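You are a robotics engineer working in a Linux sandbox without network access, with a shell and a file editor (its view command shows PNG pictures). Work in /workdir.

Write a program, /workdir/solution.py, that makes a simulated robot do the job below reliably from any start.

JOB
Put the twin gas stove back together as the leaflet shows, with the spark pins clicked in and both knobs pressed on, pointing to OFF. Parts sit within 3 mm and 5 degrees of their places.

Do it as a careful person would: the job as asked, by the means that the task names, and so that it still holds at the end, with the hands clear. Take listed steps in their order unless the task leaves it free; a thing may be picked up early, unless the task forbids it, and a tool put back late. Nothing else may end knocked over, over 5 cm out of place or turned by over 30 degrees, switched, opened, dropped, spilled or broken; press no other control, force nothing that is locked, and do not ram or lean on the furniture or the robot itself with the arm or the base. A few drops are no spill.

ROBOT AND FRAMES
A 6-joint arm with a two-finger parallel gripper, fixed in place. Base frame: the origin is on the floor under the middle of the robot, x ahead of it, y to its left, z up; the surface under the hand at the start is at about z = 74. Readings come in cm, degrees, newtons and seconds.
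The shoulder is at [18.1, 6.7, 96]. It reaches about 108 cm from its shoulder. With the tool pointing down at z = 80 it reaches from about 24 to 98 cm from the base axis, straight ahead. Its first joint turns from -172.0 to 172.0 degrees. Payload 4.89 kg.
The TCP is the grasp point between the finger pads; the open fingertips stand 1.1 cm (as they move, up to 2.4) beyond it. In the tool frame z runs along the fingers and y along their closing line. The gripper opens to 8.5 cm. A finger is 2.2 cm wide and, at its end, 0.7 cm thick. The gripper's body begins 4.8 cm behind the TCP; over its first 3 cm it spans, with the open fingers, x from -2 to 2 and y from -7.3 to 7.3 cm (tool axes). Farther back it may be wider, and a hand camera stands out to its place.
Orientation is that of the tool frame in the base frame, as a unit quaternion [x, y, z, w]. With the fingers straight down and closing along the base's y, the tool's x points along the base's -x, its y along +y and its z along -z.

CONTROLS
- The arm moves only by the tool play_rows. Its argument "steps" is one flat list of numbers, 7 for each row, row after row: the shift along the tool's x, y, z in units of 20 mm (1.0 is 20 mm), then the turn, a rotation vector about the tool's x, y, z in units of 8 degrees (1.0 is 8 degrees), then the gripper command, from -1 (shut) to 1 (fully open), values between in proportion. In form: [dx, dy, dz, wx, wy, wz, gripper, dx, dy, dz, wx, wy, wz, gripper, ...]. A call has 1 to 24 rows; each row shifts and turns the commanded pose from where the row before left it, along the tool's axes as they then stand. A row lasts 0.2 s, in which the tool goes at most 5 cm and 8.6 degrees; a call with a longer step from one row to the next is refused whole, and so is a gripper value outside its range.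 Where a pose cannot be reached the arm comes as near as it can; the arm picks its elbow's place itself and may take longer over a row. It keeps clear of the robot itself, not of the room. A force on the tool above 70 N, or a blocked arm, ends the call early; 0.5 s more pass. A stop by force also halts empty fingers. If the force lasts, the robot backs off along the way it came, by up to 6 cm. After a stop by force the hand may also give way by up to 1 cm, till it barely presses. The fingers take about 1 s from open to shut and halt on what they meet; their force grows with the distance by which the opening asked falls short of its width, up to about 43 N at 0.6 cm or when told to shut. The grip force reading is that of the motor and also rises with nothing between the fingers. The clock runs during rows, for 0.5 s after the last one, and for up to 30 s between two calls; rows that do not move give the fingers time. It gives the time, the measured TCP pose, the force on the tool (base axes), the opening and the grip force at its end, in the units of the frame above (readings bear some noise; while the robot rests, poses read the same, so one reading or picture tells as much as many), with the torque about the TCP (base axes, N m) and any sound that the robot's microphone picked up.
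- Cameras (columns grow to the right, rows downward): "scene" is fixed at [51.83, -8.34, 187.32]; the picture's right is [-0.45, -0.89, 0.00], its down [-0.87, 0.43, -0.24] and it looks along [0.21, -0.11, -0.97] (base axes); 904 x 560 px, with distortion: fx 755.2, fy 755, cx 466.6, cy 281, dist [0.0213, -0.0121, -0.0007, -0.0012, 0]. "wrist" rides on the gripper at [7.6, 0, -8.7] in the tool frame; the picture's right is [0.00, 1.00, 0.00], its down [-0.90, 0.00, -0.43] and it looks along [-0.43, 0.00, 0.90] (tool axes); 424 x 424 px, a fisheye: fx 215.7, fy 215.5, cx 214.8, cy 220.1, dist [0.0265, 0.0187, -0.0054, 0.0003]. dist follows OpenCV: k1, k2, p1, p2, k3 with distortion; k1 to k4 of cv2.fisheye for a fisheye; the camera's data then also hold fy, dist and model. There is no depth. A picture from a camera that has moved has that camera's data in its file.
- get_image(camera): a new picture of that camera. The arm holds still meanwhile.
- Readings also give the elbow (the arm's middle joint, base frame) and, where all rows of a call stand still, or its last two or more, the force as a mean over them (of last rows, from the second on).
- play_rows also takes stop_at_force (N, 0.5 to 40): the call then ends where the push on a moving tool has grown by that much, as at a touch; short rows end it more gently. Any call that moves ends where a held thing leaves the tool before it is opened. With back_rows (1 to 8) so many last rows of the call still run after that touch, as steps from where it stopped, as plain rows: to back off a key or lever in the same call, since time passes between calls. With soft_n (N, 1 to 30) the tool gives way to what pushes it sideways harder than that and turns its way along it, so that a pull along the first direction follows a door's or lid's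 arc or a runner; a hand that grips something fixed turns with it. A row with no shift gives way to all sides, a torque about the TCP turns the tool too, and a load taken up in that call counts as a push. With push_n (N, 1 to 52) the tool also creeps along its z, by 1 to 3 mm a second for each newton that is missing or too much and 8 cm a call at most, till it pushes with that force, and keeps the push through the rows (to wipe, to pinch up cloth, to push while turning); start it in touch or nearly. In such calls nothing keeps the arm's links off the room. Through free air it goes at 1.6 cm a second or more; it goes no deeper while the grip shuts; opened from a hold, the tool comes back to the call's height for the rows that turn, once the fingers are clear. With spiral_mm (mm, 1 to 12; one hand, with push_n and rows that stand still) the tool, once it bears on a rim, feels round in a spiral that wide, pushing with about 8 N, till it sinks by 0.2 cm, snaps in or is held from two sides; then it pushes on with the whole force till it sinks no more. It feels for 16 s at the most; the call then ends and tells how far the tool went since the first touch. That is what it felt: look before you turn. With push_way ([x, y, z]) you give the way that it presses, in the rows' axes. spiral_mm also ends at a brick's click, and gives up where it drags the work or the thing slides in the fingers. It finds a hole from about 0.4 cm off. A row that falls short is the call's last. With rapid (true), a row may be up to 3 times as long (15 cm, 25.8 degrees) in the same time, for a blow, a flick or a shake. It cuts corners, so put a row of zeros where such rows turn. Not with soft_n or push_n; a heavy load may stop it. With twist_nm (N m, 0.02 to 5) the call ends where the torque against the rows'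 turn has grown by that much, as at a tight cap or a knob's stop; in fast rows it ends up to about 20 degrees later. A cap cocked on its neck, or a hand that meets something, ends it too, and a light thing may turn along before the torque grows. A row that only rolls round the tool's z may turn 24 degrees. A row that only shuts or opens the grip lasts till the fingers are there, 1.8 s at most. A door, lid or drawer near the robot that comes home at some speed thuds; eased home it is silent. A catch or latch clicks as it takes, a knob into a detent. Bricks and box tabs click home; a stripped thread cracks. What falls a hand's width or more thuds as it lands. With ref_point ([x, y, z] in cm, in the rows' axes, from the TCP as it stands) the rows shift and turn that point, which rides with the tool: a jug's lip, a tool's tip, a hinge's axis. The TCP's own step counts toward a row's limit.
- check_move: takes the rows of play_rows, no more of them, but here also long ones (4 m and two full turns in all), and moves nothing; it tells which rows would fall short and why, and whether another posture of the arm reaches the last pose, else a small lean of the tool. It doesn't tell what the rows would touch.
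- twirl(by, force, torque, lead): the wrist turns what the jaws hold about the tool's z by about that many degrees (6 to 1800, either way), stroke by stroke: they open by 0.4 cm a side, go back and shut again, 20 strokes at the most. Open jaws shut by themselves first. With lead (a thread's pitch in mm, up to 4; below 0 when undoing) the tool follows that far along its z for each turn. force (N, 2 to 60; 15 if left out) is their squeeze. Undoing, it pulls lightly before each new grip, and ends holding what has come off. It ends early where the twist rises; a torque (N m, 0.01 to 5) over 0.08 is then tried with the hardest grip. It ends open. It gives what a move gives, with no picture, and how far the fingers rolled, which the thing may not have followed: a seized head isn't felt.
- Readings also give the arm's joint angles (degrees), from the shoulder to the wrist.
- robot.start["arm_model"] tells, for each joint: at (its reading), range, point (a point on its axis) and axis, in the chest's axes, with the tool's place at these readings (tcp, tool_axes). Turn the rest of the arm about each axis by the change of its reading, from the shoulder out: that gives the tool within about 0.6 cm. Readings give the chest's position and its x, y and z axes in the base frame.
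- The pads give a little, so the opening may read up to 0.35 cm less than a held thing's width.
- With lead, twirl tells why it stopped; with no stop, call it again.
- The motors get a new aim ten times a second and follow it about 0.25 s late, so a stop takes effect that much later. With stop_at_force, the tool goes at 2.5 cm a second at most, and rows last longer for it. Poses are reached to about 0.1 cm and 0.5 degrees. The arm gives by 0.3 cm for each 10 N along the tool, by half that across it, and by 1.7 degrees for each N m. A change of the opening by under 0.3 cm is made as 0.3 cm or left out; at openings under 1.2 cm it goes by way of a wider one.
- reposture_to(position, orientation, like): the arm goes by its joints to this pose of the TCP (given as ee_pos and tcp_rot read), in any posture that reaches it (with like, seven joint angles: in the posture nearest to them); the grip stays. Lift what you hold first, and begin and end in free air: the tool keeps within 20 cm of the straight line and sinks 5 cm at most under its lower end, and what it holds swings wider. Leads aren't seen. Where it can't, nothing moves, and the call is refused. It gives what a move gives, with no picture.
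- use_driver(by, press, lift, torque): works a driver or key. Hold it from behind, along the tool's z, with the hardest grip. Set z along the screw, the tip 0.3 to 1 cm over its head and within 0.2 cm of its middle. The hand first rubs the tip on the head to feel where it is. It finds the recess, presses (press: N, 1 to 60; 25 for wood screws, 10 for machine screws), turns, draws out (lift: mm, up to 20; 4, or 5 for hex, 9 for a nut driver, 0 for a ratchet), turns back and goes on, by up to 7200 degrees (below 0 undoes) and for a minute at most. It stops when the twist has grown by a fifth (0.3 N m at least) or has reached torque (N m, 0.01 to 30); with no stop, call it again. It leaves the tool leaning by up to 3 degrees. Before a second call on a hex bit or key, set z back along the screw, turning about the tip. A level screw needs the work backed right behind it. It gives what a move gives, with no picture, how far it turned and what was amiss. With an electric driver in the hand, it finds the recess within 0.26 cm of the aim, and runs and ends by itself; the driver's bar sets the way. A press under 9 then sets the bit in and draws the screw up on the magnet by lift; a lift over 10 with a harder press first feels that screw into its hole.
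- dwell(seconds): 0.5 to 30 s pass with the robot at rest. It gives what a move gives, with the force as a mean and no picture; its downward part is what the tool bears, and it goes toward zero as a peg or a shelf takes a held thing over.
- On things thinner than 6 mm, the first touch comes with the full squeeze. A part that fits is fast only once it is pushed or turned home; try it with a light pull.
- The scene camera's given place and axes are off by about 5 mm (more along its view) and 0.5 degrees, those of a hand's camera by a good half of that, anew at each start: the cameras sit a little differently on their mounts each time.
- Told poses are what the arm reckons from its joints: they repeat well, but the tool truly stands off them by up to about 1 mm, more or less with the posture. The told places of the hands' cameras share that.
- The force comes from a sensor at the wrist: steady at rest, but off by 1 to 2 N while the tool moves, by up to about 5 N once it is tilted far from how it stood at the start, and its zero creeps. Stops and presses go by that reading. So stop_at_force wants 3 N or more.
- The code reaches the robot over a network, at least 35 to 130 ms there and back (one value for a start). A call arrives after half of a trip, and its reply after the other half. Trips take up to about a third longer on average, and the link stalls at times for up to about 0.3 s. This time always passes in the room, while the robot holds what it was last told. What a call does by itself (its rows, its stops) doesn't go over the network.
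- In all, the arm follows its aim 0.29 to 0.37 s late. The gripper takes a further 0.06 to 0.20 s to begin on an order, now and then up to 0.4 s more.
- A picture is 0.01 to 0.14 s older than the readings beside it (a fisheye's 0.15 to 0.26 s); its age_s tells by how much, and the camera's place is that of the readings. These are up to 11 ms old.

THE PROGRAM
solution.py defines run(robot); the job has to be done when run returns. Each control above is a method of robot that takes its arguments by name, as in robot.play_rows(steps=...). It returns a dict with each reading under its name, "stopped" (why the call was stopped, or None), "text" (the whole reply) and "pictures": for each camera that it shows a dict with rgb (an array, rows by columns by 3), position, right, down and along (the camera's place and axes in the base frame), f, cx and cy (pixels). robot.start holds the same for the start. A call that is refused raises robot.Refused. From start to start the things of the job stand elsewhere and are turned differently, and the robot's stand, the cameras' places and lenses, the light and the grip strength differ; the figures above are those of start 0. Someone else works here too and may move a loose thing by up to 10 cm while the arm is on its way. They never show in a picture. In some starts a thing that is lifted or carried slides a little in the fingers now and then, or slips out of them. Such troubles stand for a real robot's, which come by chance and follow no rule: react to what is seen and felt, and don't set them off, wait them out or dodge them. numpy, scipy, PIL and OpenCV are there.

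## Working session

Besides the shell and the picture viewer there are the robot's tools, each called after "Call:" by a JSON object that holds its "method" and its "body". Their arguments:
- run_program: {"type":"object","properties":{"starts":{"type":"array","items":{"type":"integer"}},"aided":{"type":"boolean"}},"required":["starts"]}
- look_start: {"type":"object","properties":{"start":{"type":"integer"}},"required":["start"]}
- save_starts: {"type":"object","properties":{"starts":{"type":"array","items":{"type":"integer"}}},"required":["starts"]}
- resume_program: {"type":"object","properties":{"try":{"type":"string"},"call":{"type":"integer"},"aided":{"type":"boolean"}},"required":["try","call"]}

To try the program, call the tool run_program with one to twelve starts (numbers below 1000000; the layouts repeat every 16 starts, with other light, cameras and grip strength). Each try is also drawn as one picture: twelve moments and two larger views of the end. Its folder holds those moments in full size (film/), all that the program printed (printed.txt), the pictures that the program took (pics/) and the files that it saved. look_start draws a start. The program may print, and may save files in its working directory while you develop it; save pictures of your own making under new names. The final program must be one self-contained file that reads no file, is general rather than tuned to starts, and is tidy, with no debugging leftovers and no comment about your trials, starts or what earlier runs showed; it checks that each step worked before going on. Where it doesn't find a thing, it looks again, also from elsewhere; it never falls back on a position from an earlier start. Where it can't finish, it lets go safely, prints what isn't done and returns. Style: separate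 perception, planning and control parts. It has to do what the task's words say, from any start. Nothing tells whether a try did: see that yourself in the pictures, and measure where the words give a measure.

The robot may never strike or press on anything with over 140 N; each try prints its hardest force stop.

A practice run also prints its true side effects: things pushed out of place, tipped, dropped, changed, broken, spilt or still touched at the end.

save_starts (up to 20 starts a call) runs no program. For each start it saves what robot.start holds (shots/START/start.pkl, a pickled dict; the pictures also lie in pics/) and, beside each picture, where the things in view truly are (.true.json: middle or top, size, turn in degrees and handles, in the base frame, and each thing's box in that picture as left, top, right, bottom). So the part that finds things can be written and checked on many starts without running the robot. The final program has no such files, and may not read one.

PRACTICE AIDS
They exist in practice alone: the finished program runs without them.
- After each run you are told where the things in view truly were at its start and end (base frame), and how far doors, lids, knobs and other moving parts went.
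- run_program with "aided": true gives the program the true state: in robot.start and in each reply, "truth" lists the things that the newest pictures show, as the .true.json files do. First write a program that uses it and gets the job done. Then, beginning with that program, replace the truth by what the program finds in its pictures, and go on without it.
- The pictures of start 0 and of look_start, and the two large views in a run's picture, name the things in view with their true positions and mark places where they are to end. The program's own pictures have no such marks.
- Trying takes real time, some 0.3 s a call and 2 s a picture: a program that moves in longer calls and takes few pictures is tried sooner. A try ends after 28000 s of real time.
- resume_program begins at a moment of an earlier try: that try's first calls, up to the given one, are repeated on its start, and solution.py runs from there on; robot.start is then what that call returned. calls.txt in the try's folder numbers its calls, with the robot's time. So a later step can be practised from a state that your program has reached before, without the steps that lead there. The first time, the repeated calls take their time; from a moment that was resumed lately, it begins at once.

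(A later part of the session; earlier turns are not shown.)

```bash
cd /workdir; cat src/a_geometry.py src/b_models.py
```

```text
import collections
import functools
import itertools

import cv2
import numpy as np
from scipy.spatial import ConvexHull
from scipy.spatial.transform import Rotation

# ======================================================================================
# Geometry (cm and degrees throughout)
# ======================================================================================

X, Y, Z = np.eye(3)


def unit(v):
    v = np.asarray(v, float)
    return v / (np.linalg.norm(v, axis=-1, keepdims=True) + 1e-12)


def turn(axis, degrees):
    return Rotation.from_rotvec(unit(axis) * np.radians(degrees)).as_matrix()


def turn_between(a, b):
    """The shortest rotation that takes direction a to direction b."""
    return turn(np.cross(a, b), angle_between(a, b))


def angle_between(a, b):
    return float(np.degrees(np.arccos(np.clip(unit(a) @ unit(b), -1, 1))))


def angle_of(R):
    return float(np.degrees(np.arccos(np.clip((np.trace(R) - 1) / 2, -1, 1))))


def heading(v):
    return float(np.degrees(np.arctan2(v[1], v[0])))


def wrap(degrees, period=360.0):
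    return (degrees + period / 2) % period - period / 2


class Pose:
    """A rigid frame: pose(points) maps points out of it, and a @ b chains frames."""

    def __init__(self, p=(0, 0, 0), R=np.eye(3)):
        self.p, self.R = np.array(p, float), np.array(R, float)

    def __call__(self, points):
        return np.asarray(points, float) @ self.R.T + self.p

    def __matmul__(self, other):
        return Pose(self(other.p), self.R @ other.R)

    @property
    def inv(self):
        return Pose(-self.R.T @ self.p, self.R.T)

    @property
    def axis(self):
        return self.R[:, 2]

    @property
    def tilt(self):
        return angle_between(self.axis, Z)

    def shifted(self, shift):
        return Pose(self.p + shift, self.R)

    def nudged(self, twist):
        """This frame after a small shift and turn (radians) along its own axes."""
        return self @ Pose(twist[:3], Rotation.from_rotvec(twist[3:]).as_matrix())

    def twist_to(self, other):
        step = self.inv @ other
        return np.r_[step.p, Rotation.from_matrix(step.R).as_rotvec()]

    def towards(self, other, share):
        return self.nudged(self.twist_to(other) * share)


# --------------------------------------------------------------------------------------
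# Solids. Each lists samples of its edges as rows of
# (point, tangent, normal of one face, normal of the other face, length)
# and tells which sight lines it blocks and how far points are from it.
# --------------------------------------------------------------------------------------

def edge_rows(points, tangents, normals1, normals2, length):
    columns = np.broadcast_arrays(points, tangents, normals1, normals2)
    return np.hstack(list(columns) + [np.full((len(points), 1), length)])


class Lathe:
    """A body of revolution; its (radius, height) outline runs counter-clockwise."""

    def __init__(self, outline, at=(0, 0), pitch=0.25):
        self.at = np.array([at[0], at[1], 0.0])
        self.a = np.array(outline, float)
        self.b = np.roll(self.a, -1, axis=0)
        self.normal = unit((self.b - self.a)[:, ::-1] * [1, -1])
        rows = []
        for i, (a, b) in enumerate(zip(self.a, self.b)):
            if a[0] > 0:
                rows.append(self._circle(a, self.normal[i - 1], self.normal[i], pitch))
            if min(a[0], b[0]) > 0 and abs(self.normal[i, 0]) > 0.3:
                rows += self._flanks(a, b, self.normal[i], pitch)
        self.edges = np.vstack(rows)

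    @staticmethod
    def _spun(rz, angles):
        return np.c_[rz[0] * np.cos(angles), rz[0] * np.sin(angles), np.full(len(angles), rz[1])]

    def _circle(self, rz, normal1, normal2, pitch):
        count = 4 * max(3, round(np.pi / 2 * round(rz[0], 1) / pitch))
        t = np.arange(count) * 2 * np.pi / count
        return edge_rows(self._spun(rz, t) + self.at, self._spun((1, 0), t + np.pi / 2),
                         self._spun(normal1, t), self._spun(normal2, t), 2 * np.pi * rz[0] / count)

    def _flanks(self, a, b, normal, pitch, facets=48):
        t, half = np.arange(facets) * 2 * np.pi / facets, np.pi / facets
        length = np.linalg.norm(b - a)
        count = int(round(length, 1) / pitch)
        return [edge_rows(self._spun(a + (b - a) * (k + 0.5) / count, t) + self.at, self._spun(unit(b - a), t),
                          self._spun(normal, t - half), self._spun(normal, t + half), length / count)
                for k in range(count)]

    def blocks(self, points, eye):
        """Which sight lines cut one of the cones that the outline's pieces sweep."""
        (x, y, z), (dx, dy, dz) = (points - self.at).T, (eye - points).T
        (nr, nz), (ar, az), (sr, sz) = (columns.T[..., None] for columns in (self.normal, self.a, self.b - self.a))
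        k0, k1 = nr * ar + nz * (az - z), -nz * dz
        qa = nr ** 2 * (dx * dx + dy * dy) - k1 ** 2
        qb = nr ** 2 * (dx * x + dy * y) - k0 * k1
        qc = nr ** 2 * (x * x + y * y) - k0 ** 2
        with np.errstate(all="ignore"):
            root = np.where(np.abs(nr) < 1e-6, 0, np.sqrt(qb ** 2 - qa * qc))
            t = np.array([root - qb, -root - qb]) / qa
            off_r, off_z = np.sqrt((x + t * dx) ** 2 + (y + t * dy) ** 2) - ar, z + t * dz - az
            along = (off_r * sr + off_z * sz) / (sr ** 2 + sz ** 2)
            return ((t > 0) & (t < 1) & (along >= 0) & (along <= 1) & (np.abs(off_r * nr + off_z * nz) < 1e-3)).any((0, 1))

    def distance(self, points):
        """How far the points lie outside the body; negative inside."""
        q = points - self.at
        off = np.stack([np.hypot(q[:, 0], q[:, 1]), q[:, 2]], -1)[:, None] - self.a
        span = self.b - self.a
        share = (off * span).sum(-1) / (span ** 2).sum(-1)
        gaps = np.linalg.norm(off - share.clip(0, 1)[..., None] * span, axis=-1)
        level = off[..., 1] / np.where(span[:, 1] == 0, 1e-9, span[:, 1])
        crossings = ((level >= 0) & (level < 1) & (off[..., 0] < level * span[:, 0])).sum(1)
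        return gaps[:, (self.a[:, 0] > 0) | (self.b[:, 0] > 0)].min(1) * np.where(crossings % 2, -1, 1)


class Block:
    """A convex body given by its corners."""

    def __init__(self, corners, pitch=0.25):
        self.corners = np.array(corners, float)
        planes = ConvexHull(self.corners).equations
        self.planes = planes[np.unique(planes.round(4) + 0.0, axis=0, return_index=True)[1]]
        on_face = np.abs(self.corners @ self.planes[:, :3].T + self.planes[:, 3]) < 1e-3
        rows = []
        for i, j in itertools.combinations(range(len(self.corners)), 2):
            faces = self.planes[on_face[i] & on_face[j], :3]
            span = self.corners[j] - self.corners[i]
            count = int(round(np.linalg.norm(span), 1) / pitch)
            if len(faces) == 2 and count:
                points = self.corners[i] + np.outer((np.arange(count) + 0.5) / count, span)
                rows.append(edge_rows(points, unit(span), faces[0], faces[1], np.linalg.norm(span) / count))
        self.edges = np.vstack(rows)

    def blocks(self, points, eye):
        height = points @ self.planes[:, :3].T + self.planes[:, 3]
        rate = (eye - points) @ self.planes[:, :3].T + 1e-12
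        t = -height / rate
        return np.where(rate < 0, t, 0).max(1).clip(0) < np.where(rate > 0, t, 1).min(1).clip(None, 1)

    def distance(self, points):
        return (points @ self.planes[:, :3].T + self.planes[:, 3]).max(1)


def box_corners(xs, ys, zs):
    return np.array(list(itertools.product(xs, ys, zs)), float)


def prism_corners(half_width, outline):
    """Corners of a (y, z) outline drawn out along x."""
    return np.array([(x, y, z) for x in (-half_width, half_width) for y, z in outline])


def rod(radius, bottom, top, at=(0, 0), pitch=0.25):
    return Lathe([(0, bottom), (radius, bottom), (radius, top), (0, top)], at, pitch)


def tube(inner, outer, bottom, top, at=(0, 0), pitch=0.25):
    return Lathe([(inner, bottom), (outer, bottom), (outer, top), (inner, top)], at, pitch)


def ball_round(points):
    """Centre and radius of a ball that holds the points."""
    centre = (points.min(0) + points.max(0)) / 2
    return centre, np.linalg.norm(points - centre, axis=1).max()


class Shape:
    """Solids in one frame. The `hidden` ones take up room but give no edges."""

    def __init__(self, solids, material=None, hidden=(), creases=True):
        self.solids, self.material = list(solids) + list(hidden), material
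        self.edges = np.vstack([solid.edges for solid in solids])
        self.crease = creases & ((self.edges[:, 6:9] * self.edges[:, 9:12]).sum(1) < np.cos(np.radians(35)))
        self.points = np.vstack([solid.edges[:, :3] for solid in self.solids])
        self.centre, self.radius = ball_round(self.points)
        self.centres, self.radii = map(np.array, zip(*(ball_round(solid.edges[:, :3]) for solid in self.solids)))

    def blocks(self, points, eye):
        """Which of the sight lines from the eye to the points pass through the shape."""
        sight, to_centres = points - eye, self.centres - eye
        lengths, along = np.einsum("ij,ij->i", sight, sight), to_centres @ sight.T
        share = (along / lengths).clip(0, 1)
        misses = (to_centres ** 2).sum(1)[:, None] - share * (2 * along - share * lengths)
        near, hit = misses < (1.02 * self.radii[:, None]) ** 2, np.zeros(len(points), bool)
        for k in np.flatnonzero(near.any(1)):
            hit[near[k]] |= self.solids[k].blocks(points[near[k]], eye)
        return hit

    def distance(self, points, enough=np.inf):
        """How far the points lie outside the shape; what exceeds `enough` is not told exactly."""
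        distances = np.linalg.norm(points - self.centres[:, None], axis=2) - self.radii[:, None]
        near = distances < enough
        for k in np.flatnonzero(near.any(1)):
            distances[k, near[k]] = self.solids[k].distance(points[near[k]])
        return distances.min(0)

    def seen_from(self, eye):
        """Indices of the edge samples in sight, and which of them lie on the body's outline."""
        sight = eye - self.edges[:, :3]
        front1 = (sight * self.edges[:, 6:9]).sum(1) > 0
        front2 = (sight * self.edges[:, 9:12]).sum(1) > 0
        rim = front1 != front2
        index = np.flatnonzero(rim | (front1 & self.crease))
        e = self.edges[index]
        index = index[~self.blocks(e[:, :3] + 0.03 * unit(e[:, 6:9] + e[:, 9:12]), eye)]
        return index, rim[index]


# ======================================================================================
# Models of the stove, its parts and the gripper
# The stove's frame has x to its right, y to its back and z up from the board under it.
# A part's frame has its origin in the middle of its foot.
# ======================================================================================

TABLE_LEVEL = 74.0                  # a first guess; the pictures refine it
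BOARD_THICKNESS = 1.1
BOARD_AT = Pose((0, -6, 0))         # the board in the stove's frame, also a first guess
PLATE = 5.8                         # height of the stove's top plate
SIDES = {"left": -1, "right": 1}


def burner_at(side):
    return 10.5 * side, 2.0


def socket_at(side):
    return 10.5 * side, 5.71


def spindle_at(side):
    return 3.78 * side, -8.11


def studs_at(side):
    return burner_at(side) + 4.8 * np.array([(-1, -1), (-1, 1), (1, -1), (1, 1)])


def stove_edges():
    solids = [Block(box_corners((-19.96, 19.96), (-10.46, 10.46), (1.38, 5.47)), 0.5)]
    for side, bore in ((-1, 1.17), (1, 0.96)):
        solids += [rod(4.55, PLATE, 6.06, burner_at(side), 0.35), tube(bore, 1.5, 6.06, 7.24, burner_at(side)),
                   rod(0.79, PLATE, 6.05, spindle_at(side)), rod(0.26, 6.05, 6.92, spindle_at(side))]
        solids += [rod(0.31, PLATE, 5.86, at) for at in studs_at(side)]
    return Shape(solids)


def stove_bulk():
    solids = [Block(box_corners((-20, 20), (-10.5, 10.5), (0, PLATE)), 1), Block(box_corners((20, 21.2), (4, 9), (2, 5)))]
    for side in SIDES.values():
        solids += [rod(4.55, PLATE, 6.08, burner_at(side)), rod(1.5, PLATE, 7.24, burner_at(side)),
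                   rod(0.68, PLATE, 7.2, socket_at(side)), rod(0.3, PLATE, 7.2, spindle_at(side))]
        solids += [rod(0.3, PLATE, 6.55, at) for at in studs_at(side)]
    return Shape(solids)


STOVE = stove_edges()
STOVE_BULK = stove_bulk()
PIN_BLOCK = Block(box_corners((-4.2, 4.2), (-12.4, -9.6), (0, 1.35)))
PIN_HOLES = [(-2.2, -11.0, 0), (2.2, -11.0, 0)]
BOARD = Shape([Block(box_corners((-43.88, 43.88), (-16.85, 16.85), (-0.02, 0)), 0.8), PIN_BLOCK])
BOARD_BULK = Shape([Block(box_corners((-44, 44), (-17, 17), (-BOARD_THICKNESS, 0)), 1), PIN_BLOCK])
TABLE_BULK = Shape([Block(box_corners((-200, 200), (-200, 200), (-100, -BOARD_THICKNESS)), 100)])
PARTS_ROOM = Shape([Block(box_corners((-58, 58), (-30, 30), (-1, 6.2)), 10)])
LEAFLET_ROOM = Shape([Block(prism_corners(42, [(13, -1), (60, -1), (60, 26), (19, 26)]) + [17, 0, 0], 10)])


class Pinch:
    """A way to hold a part: the pads close along `across` on both sides of `centre`."""

    def __init__(self, centre, across, width, reach, cost=0.0):
        self.centre, self.across, self.width = np.array(centre, float), unit(across), width
        self.reach = reach          # how far the fingertips should go past the centre
        self.cost = cost            # how much less firm it is than the part's best pinch

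    def round_about(self, angles):
        return [Pinch(R @ self.centre, R @ self.across, self.width, self.reach, self.cost)
                for R in (turn(Z, angle) for angle in angles)]


class Kind:
    """A kind of part. It looks the same after a turn by `period` degrees; 0 is for round ones."""

    def __init__(self, name, shape, pinches, period=0, push=0, slants=(28, 44), topples=(90,)):
        self.name, self.shape, self.pinches, self.period = name, shape, pinches, period
        self.push = push            # newtons that click it home, or 0 where it only lies in its seat
        self.slants = slants        # its tilts where it lies down a step
        self.topples = topples      # its tilts where it has fallen over on level ground
        self.width = np.hypot(*shape.points[:, :2].T).max()


def spark_pin():
    shape = Shape([rod(0.4, 0, 3.15)], "ceramic", hidden=[rod(0.08, 3.15, 3.8)])
    return Kind("spark pin", shape, Pinch((0, 0, 2.5), X, 0.8, 0.72).round_about(range(0, 180, 15)), push=28, slants=())


def drip_dish():
    outline = [(4.62, 0), (5.85, 0), (6.05, 1.1), (6.3, 1.1), (6.3, 1.28), (5.8, 1.28), (5.72, 0.23), (4.62, 0.23)]
    pinches = Pinch((5.97, 0, 0.95), turn(Y, 6) @ X, 0.62, 0.42).round_about(range(0, 360, 15))
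    return Kind("drip dish", Shape([Lathe(outline, pitch=0.4)], "steel"), pinches, slants=(9, 20), topples=())


def burner_cup(size, radius, spigot):
    outline = [(0, 0), (spigot, 0), (spigot, 0.8), (1.5, 0.8), (radius, 1.62), (radius, 2.86),
               (radius - 0.4, 2.86), (radius - 0.49, 2.03), (0, 2.03)]
    shape = Shape([Lathe(outline), rod(0.64, 2.03, 2.05)], "steel")
    pinches = Pinch((0, 0, 2.25), X, 2 * radius, 0.8).round_about(range(0, 180, 15))
    return Kind(size + " burner cup", shape, pinches, topples=(45, 90))


def flame_ring(size, radius, bore):
    outline = [(bore, 0), (radius - 0.7, 0), (radius - 0.6, 0.5), (radius, 0.5), (radius, 1.7), (bore, 1.7)]
    pinches = Pinch((0, 0, 1.1), X, 2 * radius, 0.42).round_about(range(0, 180, 15))
    return Kind(size + " flame ring", Shape([Lathe(outline)], "brass"), pinches)


def burner_top(size, radius, spigot):
    outline = [(0, 0), (spigot - 0.15, 0), (spigot, 0.6), (radius, 0.6), (radius, 1.33), (0.6 * radius, 1.5), (0, 1.57)]
    pinches = Pinch((0, 0, 0.97), X, 2 * radius, 0.34).round_about(range(0, 180, 15))
    return Kind(size + " burner top", Shape([Lathe(outline)], "black"), pinches)


def stove_knob():
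    shape = Shape([rod(1.78, 0, 0.45), Block(box_corners((-0.59, 0.59), (-1.61, 1.61), (0.45, 2.15)))], "black")
    return Kind("stove knob", shape, [Pinch((0, 0, 1.4), X, 1.25, 0.75)], period=360, push=48)


def pan_support():
    solids = [tube(7.27, 7.76, 0, 0.58, pitch=0.4)]
    for R in (turn(Z, a) for a in range(45, 360, 90)):
        solids += [Block(box_corners((3.49, 7.92), (-0.2, 0.2), (4.96, 6.12)) @ R.T, 0.35),
                   Block(box_corners((7.41, 7.92), (-0.2, 0.2), (0.58, 4.96)) @ R.T, 0.35)]
    pinches = [pinch for radius, cost in ((4.8, 0), (6.5, 0.35))
               for pinch in Pinch((radius, 0, 5.55), Y, 0.52, 1.3, cost).round_about(range(45, 360, 90))]
    return Kind("pan support", Shape(solids, "black", creases=False), pinches, period=90, slants=(8, 20), topples=())


PIN, DISH, KNOB, SUPPORT = spark_pin(), drip_dish(), stove_knob(), pan_support()
CUPS = {-1: burner_cup("large", 2.9, 0.98), 1: burner_cup("small", 2.2, 0.75)}
RINGS = {-1: flame_ring("large", 2.9, 1.79), 1: flame_ring("small", 2.2, 1.08)}
TOPS = {-1: burner_top("large", 2.67, 1.65), 1: burner_top("small", 1.98, 0.98)}
POINTER = np.array([(0, y, 2.2) for y in np.linspace(0.45, 1.2, 6)])    # the white line on a knob


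class Step:
    """One line of the leaflet: a part of this kind goes to `seat`, a pose in the stove's frame."""

    def __init__(self, kind, side_name, at, height):
        self.kind, self.side, self.seat = kind, SIDES[side_name], Pose((*at, height))
        self.name = f"{kind.name} on the {side_name}"


def leaflet_steps():
    rows = [(PIN, socket_at, 6.3), (DISH, burner_at, PLATE), (CUPS, burner_at, 6.42), (RINGS, burner_at, 8.72),
            (TOPS, burner_at, 9.84), (KNOB, spindle_at, 6.1), (SUPPORT, burner_at, PLATE)]
    return [Step(kinds[side] if isinstance(kinds, dict) else kinds, name, at(side), height)
            for kinds, at, height in rows for name, side in SIDES.items()]


FULL_OPENING = 8.5


def linkage(opening):
    """How far a finger's link points sideways and forwards."""
    sideways = 3.76 - (FULL_OPENING - opening) / 2
    return sideways, np.sqrt(5.715 ** 2 - sideways ** 2)


def fingertip(opening):
    """How far the fingertips stand beyond the TCP."""
    return 1.1 + 0.945 * (linkage(opening)[1] - linkage(FULL_OPENING)[1])


def gripper_pieces(opening):
    """Corners of the gripper's convex pieces in the tool's frame."""
    tip, y = fingertip(opening), opening / 2
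    swing = np.arctan2(*linkage(opening)) - np.arctan2(*linkage(FULL_OPENING)) + 0.12
    knee_y, knee_z = 3.06 + 3.2 * np.cos(swing), -8.35 - 3.2 * np.sin(swing)
    finger = [prism_corners(1.1, [(y, tip), (y + 0.68, tip), (y + 0.68, tip - 3.8), (y, tip - 3.8)]),
              prism_corners(0.8, [(y + 0.6, tip - 0.3), (y + 1.25, tip - 1), (y + 1.4, tip - 3.8), (y + 0.6, tip - 3.8)]),
              prism_corners(1.95, [(y + 0.2, tip - 4.2), (y + 1.3, tip - 4.1), (2.2, -8), (0.6, -7.7)]),
              prism_corners(1.4, [(y + 0.3, tip - 3.6), (y + 1.5, tip - 3.6), (y + 3.3, tip - 5),
                                  (knee_y + 0.9, knee_z), (knee_y, knee_z - 0.8), (2, -9), (y + 0.3, tip - 5)])]
    palm = np.vstack([prism_corners(3.6, [(-2.2, -6.4), (2.2, -6.4)]), prism_corners(3.8, [(-3.8, -8.6), (3.8, -8.6)])])
    return [palm] + [piece * (1, side, 1) for piece in finger for side in (-1, 1)]
```

```bash
cd /workdir; cat src/c_camera.py src/d_search.py
```

```text
# ======================================================================================
# Perception: pictures, and fitting shapes to their edges
# ======================================================================================

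EDGE_SLOPE = 0.04       # change of log brightness per pixel at which an edge counts half


def camera_pose(picture):
    axes = np.array([picture["right"], picture["down"], picture["along"]]).T
    return Pose(picture["position"], Rotation.from_matrix(axes).as_matrix())


class View:
    """One picture. Its camera sits at `hand @ mount`; a fixed camera has the base as its hand."""

    def __init__(self, picture, hand, mount, opening=None):
        self.hand, self.mount, self.opening = hand, mount, opening
        self.focal = np.array([picture["f"], picture.get("fy", picture["f"])])
        self.centre = np.array([picture["cx"], picture["cy"]])
        self.dist = np.r_[picture.get("dist", []), np.zeros(5)]
        self.fisheye = picture.get("model") == "fisheye"
        rgb = cv2.GaussianBlur(picture["rgb"].astype(np.float32), (0, 0), 0.6)
        red, green, blue = np.moveaxis(np.log(rgb + 20), 2, 0)
        chroma = cv2.GaussianBlur(np.dstack([red - green, green - blue]), (0, 0), 0.6)
        self.tones = np.dstack([(red + 2 * green + blue) / 4, chroma])
        self.clear = self._clear_pixels()

    @property
    def camera(self):
        return self.hand @ self.mount

    def project(self, q):
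        """Pixels of points given in the camera's frame."""
        k = self.dist
        if self.fisheye:
            r = np.hypot(q[..., 0], q[..., 1]) + 1e-9
            t = np.arctan2(r, q[..., 2])
            t2 = np.minimum(t * t, 2.0)
            xy = q[..., :2] * (t * (1 + t2 * (k[0] + t2 * (k[1] + t2 * (k[2] + t2 * k[3])))) / r)[..., None]
        else:
            a, b = np.moveaxis(q[..., :2] / np.maximum(q[..., 2:], 1e-3), -1, 0)
            r2 = np.minimum(a * a + b * b, 2.0)
            s = 1 + r2 * (k[0] + r2 * (k[1] + r2 * k[4]))
            xy = np.stack([a * s + 2 * k[2] * a * b + k[3] * (r2 + 2 * a * a),
                           b * s + k[2] * (r2 + 2 * b * b) + 2 * k[3] * a * b], -1)
        return xy * self.focal + self.centre

    def pixels(self, points):
        return self.project(self.camera.inv(points))

    def shows(self, pixels):
        return sample(self.clear, pixels) == 255

    def _clear_pixels(self):
        """Mask of the pixels that show the room rather than the lens's rim or the gripper."""
        height, width = self.tones.shape[:2]
        clear = np.zeros((height, width), np.uint8)
        clear[2:-2, 2:-2] = 255
        if self.fisheye:
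            rows, columns = np.mgrid[:height, :width]
            clear[np.hypot(columns - self.centre[0], rows - self.centre[1]) > 1.09 * self.focal[0]] = 0
        if self.opening is not None:
            for corners in gripper_pieces(self.opening):
                hull = cv2.convexHull(self.project(self.mount.inv(corners)).round().astype(np.int32))
                cv2.fillConvexPoly(clear, hull, 0)
        return cv2.erode(clear, np.ones((7, 7), np.uint8))


def sample(image, pixels):
    """The image at a list or a grid of pixels."""
    if not len(pixels):
        return np.zeros(pixels.shape[:-1] + image.shape[2:], image.dtype)
    if pixels.ndim == 2:
        return sample(image, pixels[:, None])[:, 0]
    return cv2.remap(image, pixels.astype(np.float32), None, cv2.INTER_LINEAR)


class Body:
    """A shape at a pose in the base frame."""

    def __init__(self, shape, pose):
        self.shape, self.pose = shape, pose

    @property
    def centre(self):
        return self.pose(self.shape.centre)

    def hides(self, points, eye):
        """Which of the points the body hides from the eye."""
        to_body = self.pose.inv
        return self.shape.blocks(to_body(points), to_body(eye))


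class Trace:
    """The edges of a body as one view should show them, and the picture's edges near them."""

    def __init__(self, body, view, blockers=(), reach=2):
        self.view, self.camera = view, view.camera
        index, rim = body.shape.seen_from(body.pose.inv(self.camera.p))
        edges, to_camera = body.shape.edges[index], self.camera.inv @ body.pose
        q = to_camera(edges[:, :3])
        pixel = view.project(q)
        keep = view.shows(pixel) & (q[:, 2] > 1)
        for other in blockers:
            if other is not body:
                keep[keep] = ~other.hides(body.pose(edges[keep, :3]), self.camera.p)
        self.in_sight = keep.sum() / max(len(keep), 1)
        edges, self.rim, self.q, self.pixel = edges[keep], rim[keep], q[keep], pixel[keep]
        jacobian = np.stack([view.project(self.q + 1e-4 * e) - self.pixel for e in np.eye(3)], -1) / 1e-4
        along = np.einsum("nij,nj->ni", jacobian, edges[:, 3:6] @ to_camera.R.T)
        outward = np.einsum("nij,nj->ni", jacobian, (edges[:, 6:9] + edges[:, 9:12]) @ to_camera.R.T)
        self.normal = unit(along[:, ::-1] * [1, -1])
        self.normal *= np.where((self.normal * outward).sum(1) < 0, -1, 1)[:, None]
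        self.pull = np.einsum("ni,nij->nj", self.normal, jacobian)
        self.weight = np.minimum(np.linalg.norm(along, axis=1) * edges[:, 12] / 3, 1.5)
        self._find_edges(reach, dark_inside=body.shape.material == "black")

    def _find_edges(self, reach, dark_inside):
        """Note the offsets and strengths of the edges within `reach` pixels across each sample."""
        steps = np.arange(-reach - 1, reach + 1.1, 0.5)
        across = self.pixel[:, None] + steps[:, None] * self.normal[:, None]
        side = self.normal[:, None, ::-1] * [1, -1]
        profile = sum(sample(self.view.tones, across + k * side) for k in (-1, 0, 1)) / 3
        slope = profile[:, 2:] - profile[:, :-2]
        size = np.linalg.norm(slope, axis=2)
        before, here, after = size[:, :-2], size[:, 1:-1], size[:, 2:]
        peak = (here > before) & (here >= after) & self.view.shows(across[:, 2:-2])
        self.offsets = steps[2:-2] + 0.25 * (before - after) / np.minimum(before - 2 * here + after, -1e-9) * peak
        self.strengths = peak * here ** 2 / (here ** 2 + EDGE_SLOPE ** 2)
        self.strengths *= np.sqrt(here / (size.max(1, keepdims=True) + 1e-9))
        if dark_inside:
            self.strengths *= np.where((slope[:, 1:-1, 0] < 0) & self.rim[:, None], 0.2, 1)

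    def match(self, moved, sigma):
        """Where the samples should go, and how much each counts, once they have moved by `moved`."""
        odds = self.strengths * np.exp(-0.5 * ((self.offsets - moved[:, None]) / sigma) ** 2)
        total = odds.sum(1)
        return (odds * self.offsets).sum(1) / (total + 1e-9), self.weight * total / (total + 0.25)

    def support(self):
        """Per sample, from 0 to 1: how well an edge of the picture lies on it."""
        return (self.strengths * np.exp(-0.5 * (self.offsets / 0.9) ** 2)).max(1)

    def tones_beside(self, offset):
        """The picture's tones this many pixels outside the body's outline."""
        return sample(self.view.tones, (self.pixel + offset * self.normal)[self.rim])

    def by_twist(self, frame):
        """Pixels that each sample moves across its edge per twist of the body along with this frame."""
        to_camera = self.camera.inv @ frame
        pull = self.pull @ to_camera.R
        return np.hstack([pull, np.cross(to_camera.inv(self.q), pull)])


def agreement(traces):
    """From 0 to 1: how much of the traced edges the views show where they should be."""
    return sum(t.support() @ t.weight for t in traces) / (sum(t.weight.sum() for t in traces) + 2)


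def slack(x, y, z, about_x, about_y, about_z):
    """How far a fit may be expected to shift and turn a body."""
    return np.maximum(np.r_[x, y, z, np.radians([about_x, about_y, about_z])], 1e-5)


def fit(loose, views, sigmas, blockers=(), mount=None):
    """Move bodies till their edges lie on those in the views; `sigmas` are the rounds' catching ranges in pixels.

    `loose` lists (body, frame, slack in that frame). A given camera mount is corrected along with them.
    """
    stiffness = np.concatenate([room for _, _, room in loose] + [slack(0.5, 0.5, 0.7, 0.7, 0.7, 0.7)]) ** -2
    gone = np.zeros(len(stiffness))
    for sigma in sigmas:
        rows = []
        for (k, (body, frame, _)), view in itertools.product(enumerate(loose), views):
            trace = Trace(body, view, blockers, int(2.5 * sigma + 1))
            jacobian = np.zeros((len(trace.pixel), len(gone)))
            jacobian[:, 6 * k:6 * k + 6] = trace.by_twist(frame.nudged(gone[6 * k:6 * k + 6]))
            if view.mount is mount:
                jacobian[:, -6:] = -trace.by_twist(trace.camera)
            rows.append((trace, jacobian))
        step = np.zeros(len(gone))
        for _ in range(4):
            normal, target = np.diag(stiffness), -stiffness * gone
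            for trace, jacobian in rows:
                offsets, weights = trace.match(jacobian @ step, sigma)
                weighted = jacobian.T * weights / max(sigma, 1)
                normal, target = normal + weighted @ jacobian, target + weighted @ offsets
            step = np.linalg.solve(normal, target)
        for k, (body, frame, _) in enumerate(loose):
            now = frame.nudged(gone[6 * k:6 * k + 6])
            body.pose = now.nudged(step[6 * k:6 * k + 6]) @ now.inv @ body.pose
        if mount is not None:
            better = mount.nudged(step[-6:])
            mount.p, mount.R = better.p, better.R
        gone += step


# ======================================================================================
# Perception: searching for things
# ======================================================================================


class EdgeStack:
    """The edges that views agree on, as doubled-angle directions on level planes over an area of a frame."""

    def __init__(self, views, frame, low, high, cell, blur=0.0):
        self.low, self.cell = np.array(low, float), np.array(cell, float)
        xs, ys, zs = (np.arange(a, b + c / 2, c) for a, b, c in zip(low, high, cell))
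        self.votes = np.zeros((len(xs), len(ys), len(zs)), np.complex64)
        counts = np.full(self.votes.shape, 0.3, np.float32)
        for view in views:
            to_camera = view.camera.inv @ frame
            eye = to_camera.inv.p
            reach = 1.3 * (eye[2] - zs[0])
            window = np.ix_(np.abs(xs - eye[0]) < reach, np.abs(ys - eye[1]) < reach)
            if min(window[0].size, window[1].size) < 8:
                continue
            plane = np.stack(np.broadcast_arrays(xs[window[0]], ys[window[1]], 0), -1)
            for k, z in enumerate(zs):
                votes, weights = self._plane_votes(view, to_camera(plane + z * Z).astype(np.float32), plane + z * Z - eye, blur)
                self.votes[window + (k,)] += votes * weights
                counts[window + (k,)] += weights
        self.votes /= counts

    def _plane_votes(self, view, q, sight, blur):
        pixels = view.project(q)
        tones = sample(view.tones, pixels)
        slope = cv2.Sobel(tones, -1, 0, 1, scale=1 / 8) + 1j * cv2.Sobel(tones, -1, 1, 0, scale=1 / 8)
        votes = (slope ** 2).sum(2) / ((np.abs(slope) ** 2).sum(2) + (1.2 * EDGE_SLOPE) ** 2)
        if blur:
            votes = cv2.GaussianBlur(votes.real, (0, 0), blur / self.cell[0]) \
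                + 1j * cv2.GaussianBlur(votes.imag, (0, 0), blur / self.cell[0])
        return votes, view.shows(pixels) * unit(sight)[..., 2] ** 4

    def score(self, bodies, positions, most=120):
        """How well the bodies' edges, as seen from above, agree with the stack when shifted to each position."""
        rows = []
        for body in bodies:
            edges = body.shape.edges[body.shape.seen_from(body.pose.inv(body.centre + 60 * Z))[0]]
            tangents = edges[:, 3:6] @ body.pose.R.T
            rows.append(np.c_[body.pose(edges[:, :3]), tangents[:, :2] * np.sqrt(edges[:, 12:])])
        rows = np.vstack(rows)
        rows = rows[np.linspace(0, len(rows) - 1, min(most, len(rows))).astype(int)]
        wanted = (-(rows[:, 3] - 1j * rows[:, 4]) ** 2).astype(np.complex64)
        cells = ((positions - self.low) / self.cell).round().astype(int)
        offsets = (rows[:, :3] / self.cell).round().astype(int)
        inside = ((cells + offsets.min(0) >= 0) & (cells + offsets.max(0) < self.votes.shape)).all(1)
        strides = np.array(self.votes.strides) // self.votes.itemsize
        starts, flat = cells[inside] @ strides, self.votes.ravel()
        scores = np.zeros(len(positions))
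        scores[inside] = sum((flat[starts + offset] * want).real for offset, want in zip(offsets @ strides, wanted))
        return scores / np.abs(wanted).sum()


def grid(xs, ys, step, z=0.0):
    return np.array(list(itertools.product(np.arange(*xs, step), np.arange(*ys, step), [z])))


def peaks(scored, apart, count):
    """The best of (score, pose) pairs that lie apart from one another."""
    chosen = []
    for score, pose in sorted(scored, key=lambda pair: -pair[0]):
        if len(chosen) < count and all(apart(pose, other) for _, other in chosen):
            chosen.append((score, pose))
    return chosen


def guess_stove(views):
    """Likely poses of the stove with their scores, the best first."""
    level = Pose((0, 0, TABLE_LEVEL + BOARD_THICKNESS))
    stack = EdgeStack(views, level, (-40, -130, 0), (160, 130, PLATE), (0.3, 0.3, PLATE), blur=0.5)
    places, scored = grid((20, 105), (-75, 75), 1.0), []
    for yaw in range(0, 360, 3):
        turned = Pose(R=turn(Z, yaw))
        scores = stack.score([Body(STOVE, turned)], places, 110) + stack.score([Body(BOARD, turned @ BOARD_AT)], places, 70)
        scored += [(scores[i], level @ turned.shifted(places[i])) for i in np.argsort(scores)[-3:]]
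    return peaks(scored, lambda a, b: np.linalg.norm(a.p - b.p) > 4 or angle_of(a.R.T @ b.R) > 15, 4)
```

```bash
cd /workdir; cat src/e_scene.py
```

```text
# ======================================================================================
# Perception: the stove and its parts
# ======================================================================================

SEEN = 0.52             # likeness from which a part counts as seen
GONE = 0.33             # likeness in one view below which a part counts as not there
CELL = 0.25


class Part(Body):
    """A part of the stove. `step` is the line of the leaflet that it fulfils, once it does."""

    def __init__(self, kind, pose):
        super().__init__(kind.shape, pose)
        self.kind, self.step = kind, None

    def clashes(self, other):
        """Whether both are readings of one and the same thing."""
        near = np.linalg.norm(self.centre - other.centre) < max(min(self.kind.width, other.kind.width), 1.0)
        return near and (self.kind is other.kind or other.step is None)


def best_views(body, views, count=5):
    """The views that show the body largest."""
    def worth(view):
        q = view.camera.inv(body.pose(body.shape.points[::20]))
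        return (view.shows(view.project(q)) * q[:, 2] / (q ** 2).sum(1)).mean()
    return sorted(views, key=worth, reverse=True)[:count]


def likeness(part, views, blockers):
    """From 0 to 1: how well the views show this part at its pose, by edges and by colour."""
    traces = [Trace(part, view, blockers) for view in views]
    inside, outside = (np.vstack([trace.tones_beside(offset) for trace in traces]) for offset in (-2, 2.5))
    if not len(inside):
        return 0.0
    yellow, dark = np.median(inside[:, 1:].sum(1)) > 0.42, np.median(outside[:, 0] - inside[:, 0]) > 0.25
    fitting = yellow == (part.shape.material == "brass") and (dark or part.shape.material != "black")
    return agreement(traces) * (1 if fitting else 0.7)


def shown_well(body, view, blockers):
    """Whether the view should show most of the body, from near by."""
    return (np.linalg.norm(view.camera.p - body.centre) < 30 and unit(view.camera.inv(body.centre))[2] > 0.7
            and Trace(body, view, blockers).in_sight > 0.6)


def best_reading(kind, starts, pivot, room, views, blockers, doubt=lambda part: 0):
    """Fit a part from each of several poses, with this slack about a frame of its own. Tells the best likeness and pose."""
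    readings = []
    for start in starts:
        part = Part(kind, start)
        fit([(part, start @ pivot, room)], views, (2.5, 1.7, 1.1, 0.8), blockers)
        readings.append((likeness(part, views, blockers) - doubt(part), part.pose))
    return max(readings, key=lambda reading: reading[0])


def read_hold(kind, grasp, view):
    """The tool's pose in the frame of the part that it holds, allowing for slides between the pads."""
    pivot = Pose(grasp.pinch.centre, grasp.hold.R)
    expected = view.hand @ grasp.hold.inv @ pivot
    starts = [expected.nudged(np.array([x, 0, z, 0, np.radians(tilt), 0])) @ pivot.inv
              for x, z, tilt in itertools.product((0, -0.4, 0.4), (0, 0.4), (0, -10, 10))]
    score, pose = best_reading(kind, starts, pivot, slack(0.3, 0.03, 0.3, 3 if kind is DISH else 0.5, 5, 1), [view], [],
                               doubt=lambda part: 0.03 * np.linalg.norm(expected.twist_to(part.pose @ pivot) * [2, 2, 2, 5, 5, 5]))
    DEBUG("hold", kind, score, grasp, pose.inv @ view.hand, view)
    return pose.inv @ view.hand if score > GONE else grasp.hold


def pointer_lead(knob, views):
    """How much more clearly the white line shows where the knob's pose has it than on the other end."""
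    lead = 0.0
    for view, end in itertools.product(views, (-1, 1)):
        if (view.camera.p - knob.centre) @ knob.pose.axis > 5:
            pixels = np.array([view.pixels(knob.pose(POINTER * (1, end, 1) + x * X)) for x in (-0.35, -0.1, 0, 0.1, 0.35)])
            bright = sample(view.tones, pixels)[..., 0].mean(1)
            if view.shows(pixels).all():
                lead += end * max(bright[1:4].max() - max(bright[0], bright[4]), 0)
    return lead


def heights_under(points, bodies):
    """The height of the bodies' uppermost surface at each point's place."""
    low, eye = points.copy(), points.mean(0) + 1e4 * Z
    low[:, 2] = TABLE_LEVEL - 2
    for step in 16 / 2 ** np.arange(1, 10):
        low[:, 2] += step * np.any([body.hides(low + step * Z, eye) for body in bodies], axis=0)
    return low[:, 2]


class Terrain:
    """What parts can lie on: a map of heights over an area of a level frame."""

    def __init__(self, bodies, frame, low, high):
        self.low = np.array(low[:2], float)
        self.places = grid((low[0], high[0]), (low[1], high[1]), CELL)
        heights = heights_under(frame(self.places), bodies) - frame.p[2]
        self.heights = heights.reshape(len(np.unique(self.places[:, 0])), -1).astype(np.float32)

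    def downhill(self, blur):
        smooth = cv2.GaussianBlur(self.heights, (0, 0), blur / CELL)
        return -np.stack(np.gradient(smooth, CELL), -1).reshape(-1, 2)

    def rest(self, shape, R, places):
        """The places, each at the height where the turned shape comes to touch."""
        points = shape.points @ R.T
        points = points[points[:, 2] < points[:, 2].min() + 2]
        cells = ((places[:, :2] - self.low) / CELL).round().astype(int)
        heights = np.full(len(places), -np.inf)
        for point in points[::len(points) // 40 + 1]:
            at = np.ravel_multi_index((cells + (point[:2] / CELL).round().astype(int)).T, self.heights.shape, mode="clip")
            heights = np.maximum(heights, self.heights.ravel()[at] - point[2])
        return np.c_[places[:, :2], heights]

    def lies(self, kind, tumbled):
        """Pairs of a turn and the places where a part may lie so: upright, down a step, or fallen over."""
        yaws = range(0, min(kind.period, 180), 8 if kind.width > 4 else 30) or [0]
        downhill = self.downhill(kind.width / 2)
        least = np.maximum(0.94 * np.linalg.norm(downhill, axis=1), 0.25 / kind.width)
        tilts = [(Pose().R, self.places)] + [(turn(X, 180), self.places)] * tumbled
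        for way in (turn(Z, angle)[:, 0] for angle in range(0, 360, 30)):
            sloping = self.places[downhill @ way[:2] > least]
            tilts += [(turn(np.cross(Z, way), tilt), sloping) for tilt in kind.slants]
            tilts += [(turn(np.cross(Z, way), tilt), self.places) for tilt in kind.topples if tumbled]
        return [(tilt @ turn(Z, yaw), places) for tilt, places in tilts for yaw in yaws if len(places)]


class Scene:
    """What is known of the workplace."""

    def __init__(self, stove_pose):
        self.stove, self.board = Body(STOVE, stove_pose), Body(BOARD, stove_pose @ BOARD_AT)
        self.parts = []

    def bodies(self, but=None):
        """All that hides things or bears them."""
        return [Body(STOVE_BULK, self.stove.pose), Body(BOARD_BULK, self.board.pose), Body(TABLE_BULK, self.board.pose)] \
            + [part for part in self.parts if part is not but]

    def blockers(self, but):
        """What may hide a part."""
        return [self.stove, self.board] + [other for other in self.parts
                                           if other is not but and np.linalg.norm(other.centre - but.centre) < 18]

    def obstacles(self, but=None):
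        return self.bodies(but) + [Body(LEAFLET_ROOM, self.stove.pose)]

    def loose(self, kind):
        return [part for part in self.parts if part.kind is kind and part.step is None]

    def fit_stove(self, views, sigmas, mount=None):
        """Correct the stove's and the board's poses. Tells how well the stove agrees with the views."""
        fit([(body, body.pose, slack(1.5, 1.5, 1, 0, 0, 3)) for body in (self.stove, self.board)],
            views, sigmas, [self.stove] + self.parts, mount)
        return agreement([Trace(self.stove, view, self.parts) for view in views])

    def sunk(self, part):
        """How deep the part would lie in the board or the table."""
        points = self.board.pose.inv(part.pose(part.shape.points))
        return max(-BOARD_BULK.solids[0].distance(points).min(), -TABLE_BULK.distance(points).min(), 0)

    def in_pin_hole(self, part):
        return part.kind is PIN and np.linalg.norm(self.board.pose(PIN_HOLES) - part.pose.p, axis=1).min() < 0.7

    def levelled(self, part, views):
        """The best reading of the part as standing upright."""
        pose = Pose(part.centre, turn_between(part.pose.axis, Z) @ part.pose.R) @ Pose(-part.shape.centre)
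        ground = heights_under(pose(part.shape.points[part.shape.points[:, 2] < 0.01]), self.bodies(but=part)).max()
        pose.p[2] = self.board.pose.p[2] if self.in_pin_hole(part) else ground
        room = slack(0.4, 0.4, 0.03, 0, 0, 12 * bool(part.kind.period))
        return best_reading(part.kind, [pose], Pose(part.shape.centre), room, views, self.blockers(but=part))

    def settle(self, part, views):
        """Fit a roughly placed loose part to the views. Tells its likeness."""
        views, pivot = best_views(part, views), Pose(part.shape.centre)
        room, rock = slack(0.5, 0.5, 0.5, 10, 10, 12 * bool(part.kind.period)), min(0.2, 0.5 / part.kind.width)
        twists = [np.zeros(6)] + [size * np.eye(6)[k] for k, size in ((2, 0.4), (3, rock), (3, -rock), (4, rock), (4, -rock))]

        def reading(starts):
            return best_reading(part.kind, starts, pivot, room, views, self.blockers(but=part),
                                doubt=lambda guess: 0.4 * max(self.sunk(guess) - 0.15, 0))

        if self.in_pin_hole(part):
            score, part.pose = self.levelled(part, views)
            return score
        score, part.pose = reading([part.pose])
        level_score, level_pose = self.levelled(part, views) if part.pose.tilt < 12 and score > 0.35 else (0, None)
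        if score > 0.35 and level_score < max(score - 0.08, SEEN + 0.05):
            for _ in range(2):
                lifted = part.pose.shifted(self.sunk(part) * Z)
                score, part.pose = reading([(lifted @ pivot).nudged(twist) @ pivot.inv for twist in twists])
        if level_score > max(score - 0.08, 0):
            score, part.pose = level_score, level_pose
        if part.kind is KNOB and pointer_lead(part, views) < 0:
            part.pose = part.pose @ Pose(R=turn(Z, 180))
        return score

    def review(self, view):
        """Refit the loose parts that a new view shows well. Forgets and returns those that are no longer there."""
        gone = []
        for part in [part for part in self.parts if part.step is None and shown_well(part, view, self.blockers(part))]:
            frame = Pose(R=part.pose.R.T) if part.pose.tilt > 0.1 else Pose()
            room = slack(0.2, 0.2, 0, 0, 0, 3 * bool(part.kind.period))
            score, pose = best_reading(part.kind, [part.pose], frame, room, [view], self.blockers(part))
            DEBUG("review", part, score, pose, view)
            if score < GONE:
                gone.append(part)
            elif np.linalg.norm(view.hand.p - part.centre) < 13:
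                part.pose = pose
        self.parts = [part for part in self.parts if part not in gone]
        return gone

    def seated(self, step, views):
        """The part in this step's seat, if the views show it there."""
        seat = self.stove.pose @ step.seat
        part = Part(step.kind, seat)
        room = slack(0.3, 0.3, 0.1, 4, 4, 4 * bool(step.kind.period))
        score, part.pose = best_reading(step.kind, [seat], Pose(step.kind.shape.centre), room, views, self.blockers(part))
        DEBUG("seated", part, score, seat, views)
        part.pose, part.step = seat, step
        return part if score > 0.3 else None

    def search(self, kinds, views, low=(-58, -30), high=(58, 30), tumbled=False):
        """Look for one part of each listed kind in an area of the board's frame. Returns those found."""
        frame, sightings = self.board.pose, []
        terrain = Terrain(self.bodies(), frame, low, high)
        top = terrain.heights.max() + 6.6 if tumbled else 6.8
        stack = EdgeStack(views, frame, (*low, -1.6), (*high, top), (CELL, CELL, 0.4))
        for kind in dict.fromkeys(kinds):
            scored = []
            for R, places in terrain.lies(kind, tumbled):
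                places = terrain.rest(kind.shape, R, places)
                scores = stack.score([Body(kind.shape, Pose(R=R))], places, 60)
                scored += [(scores[i], Pose(places[i], R)) for i in np.argsort(scores)[-100:]]
            guesses = [pose for _, pose in peaks(scored, lambda a, b: np.linalg.norm(a.p - b.p) > 1.2
                                                 or angle_between(a.axis, b.axis) > 20, 12)]
            for pose in guesses + [Pose(hole) for hole in PIN_HOLES if kind is PIN]:
                part = Part(kind, frame @ pose)
                if any(score > SEEN + 0.12 and part.clashes(other) for score, other in sightings):
                    continue
                sightings.append((self.settle(part, views), part))
        wanted, found = list(kinds), []
        for score, part in sorted(sightings, key=lambda pair: -pair[0]):
            DEBUG("sight", part, score)
            if score > SEEN and part.kind in wanted and not any(part.clashes(other) for other in self.parts):
                wanted.remove(part.kind)
                found.append(part)
                self.parts.append(part)
        return found


def DEBUG(*args):
    pass
```

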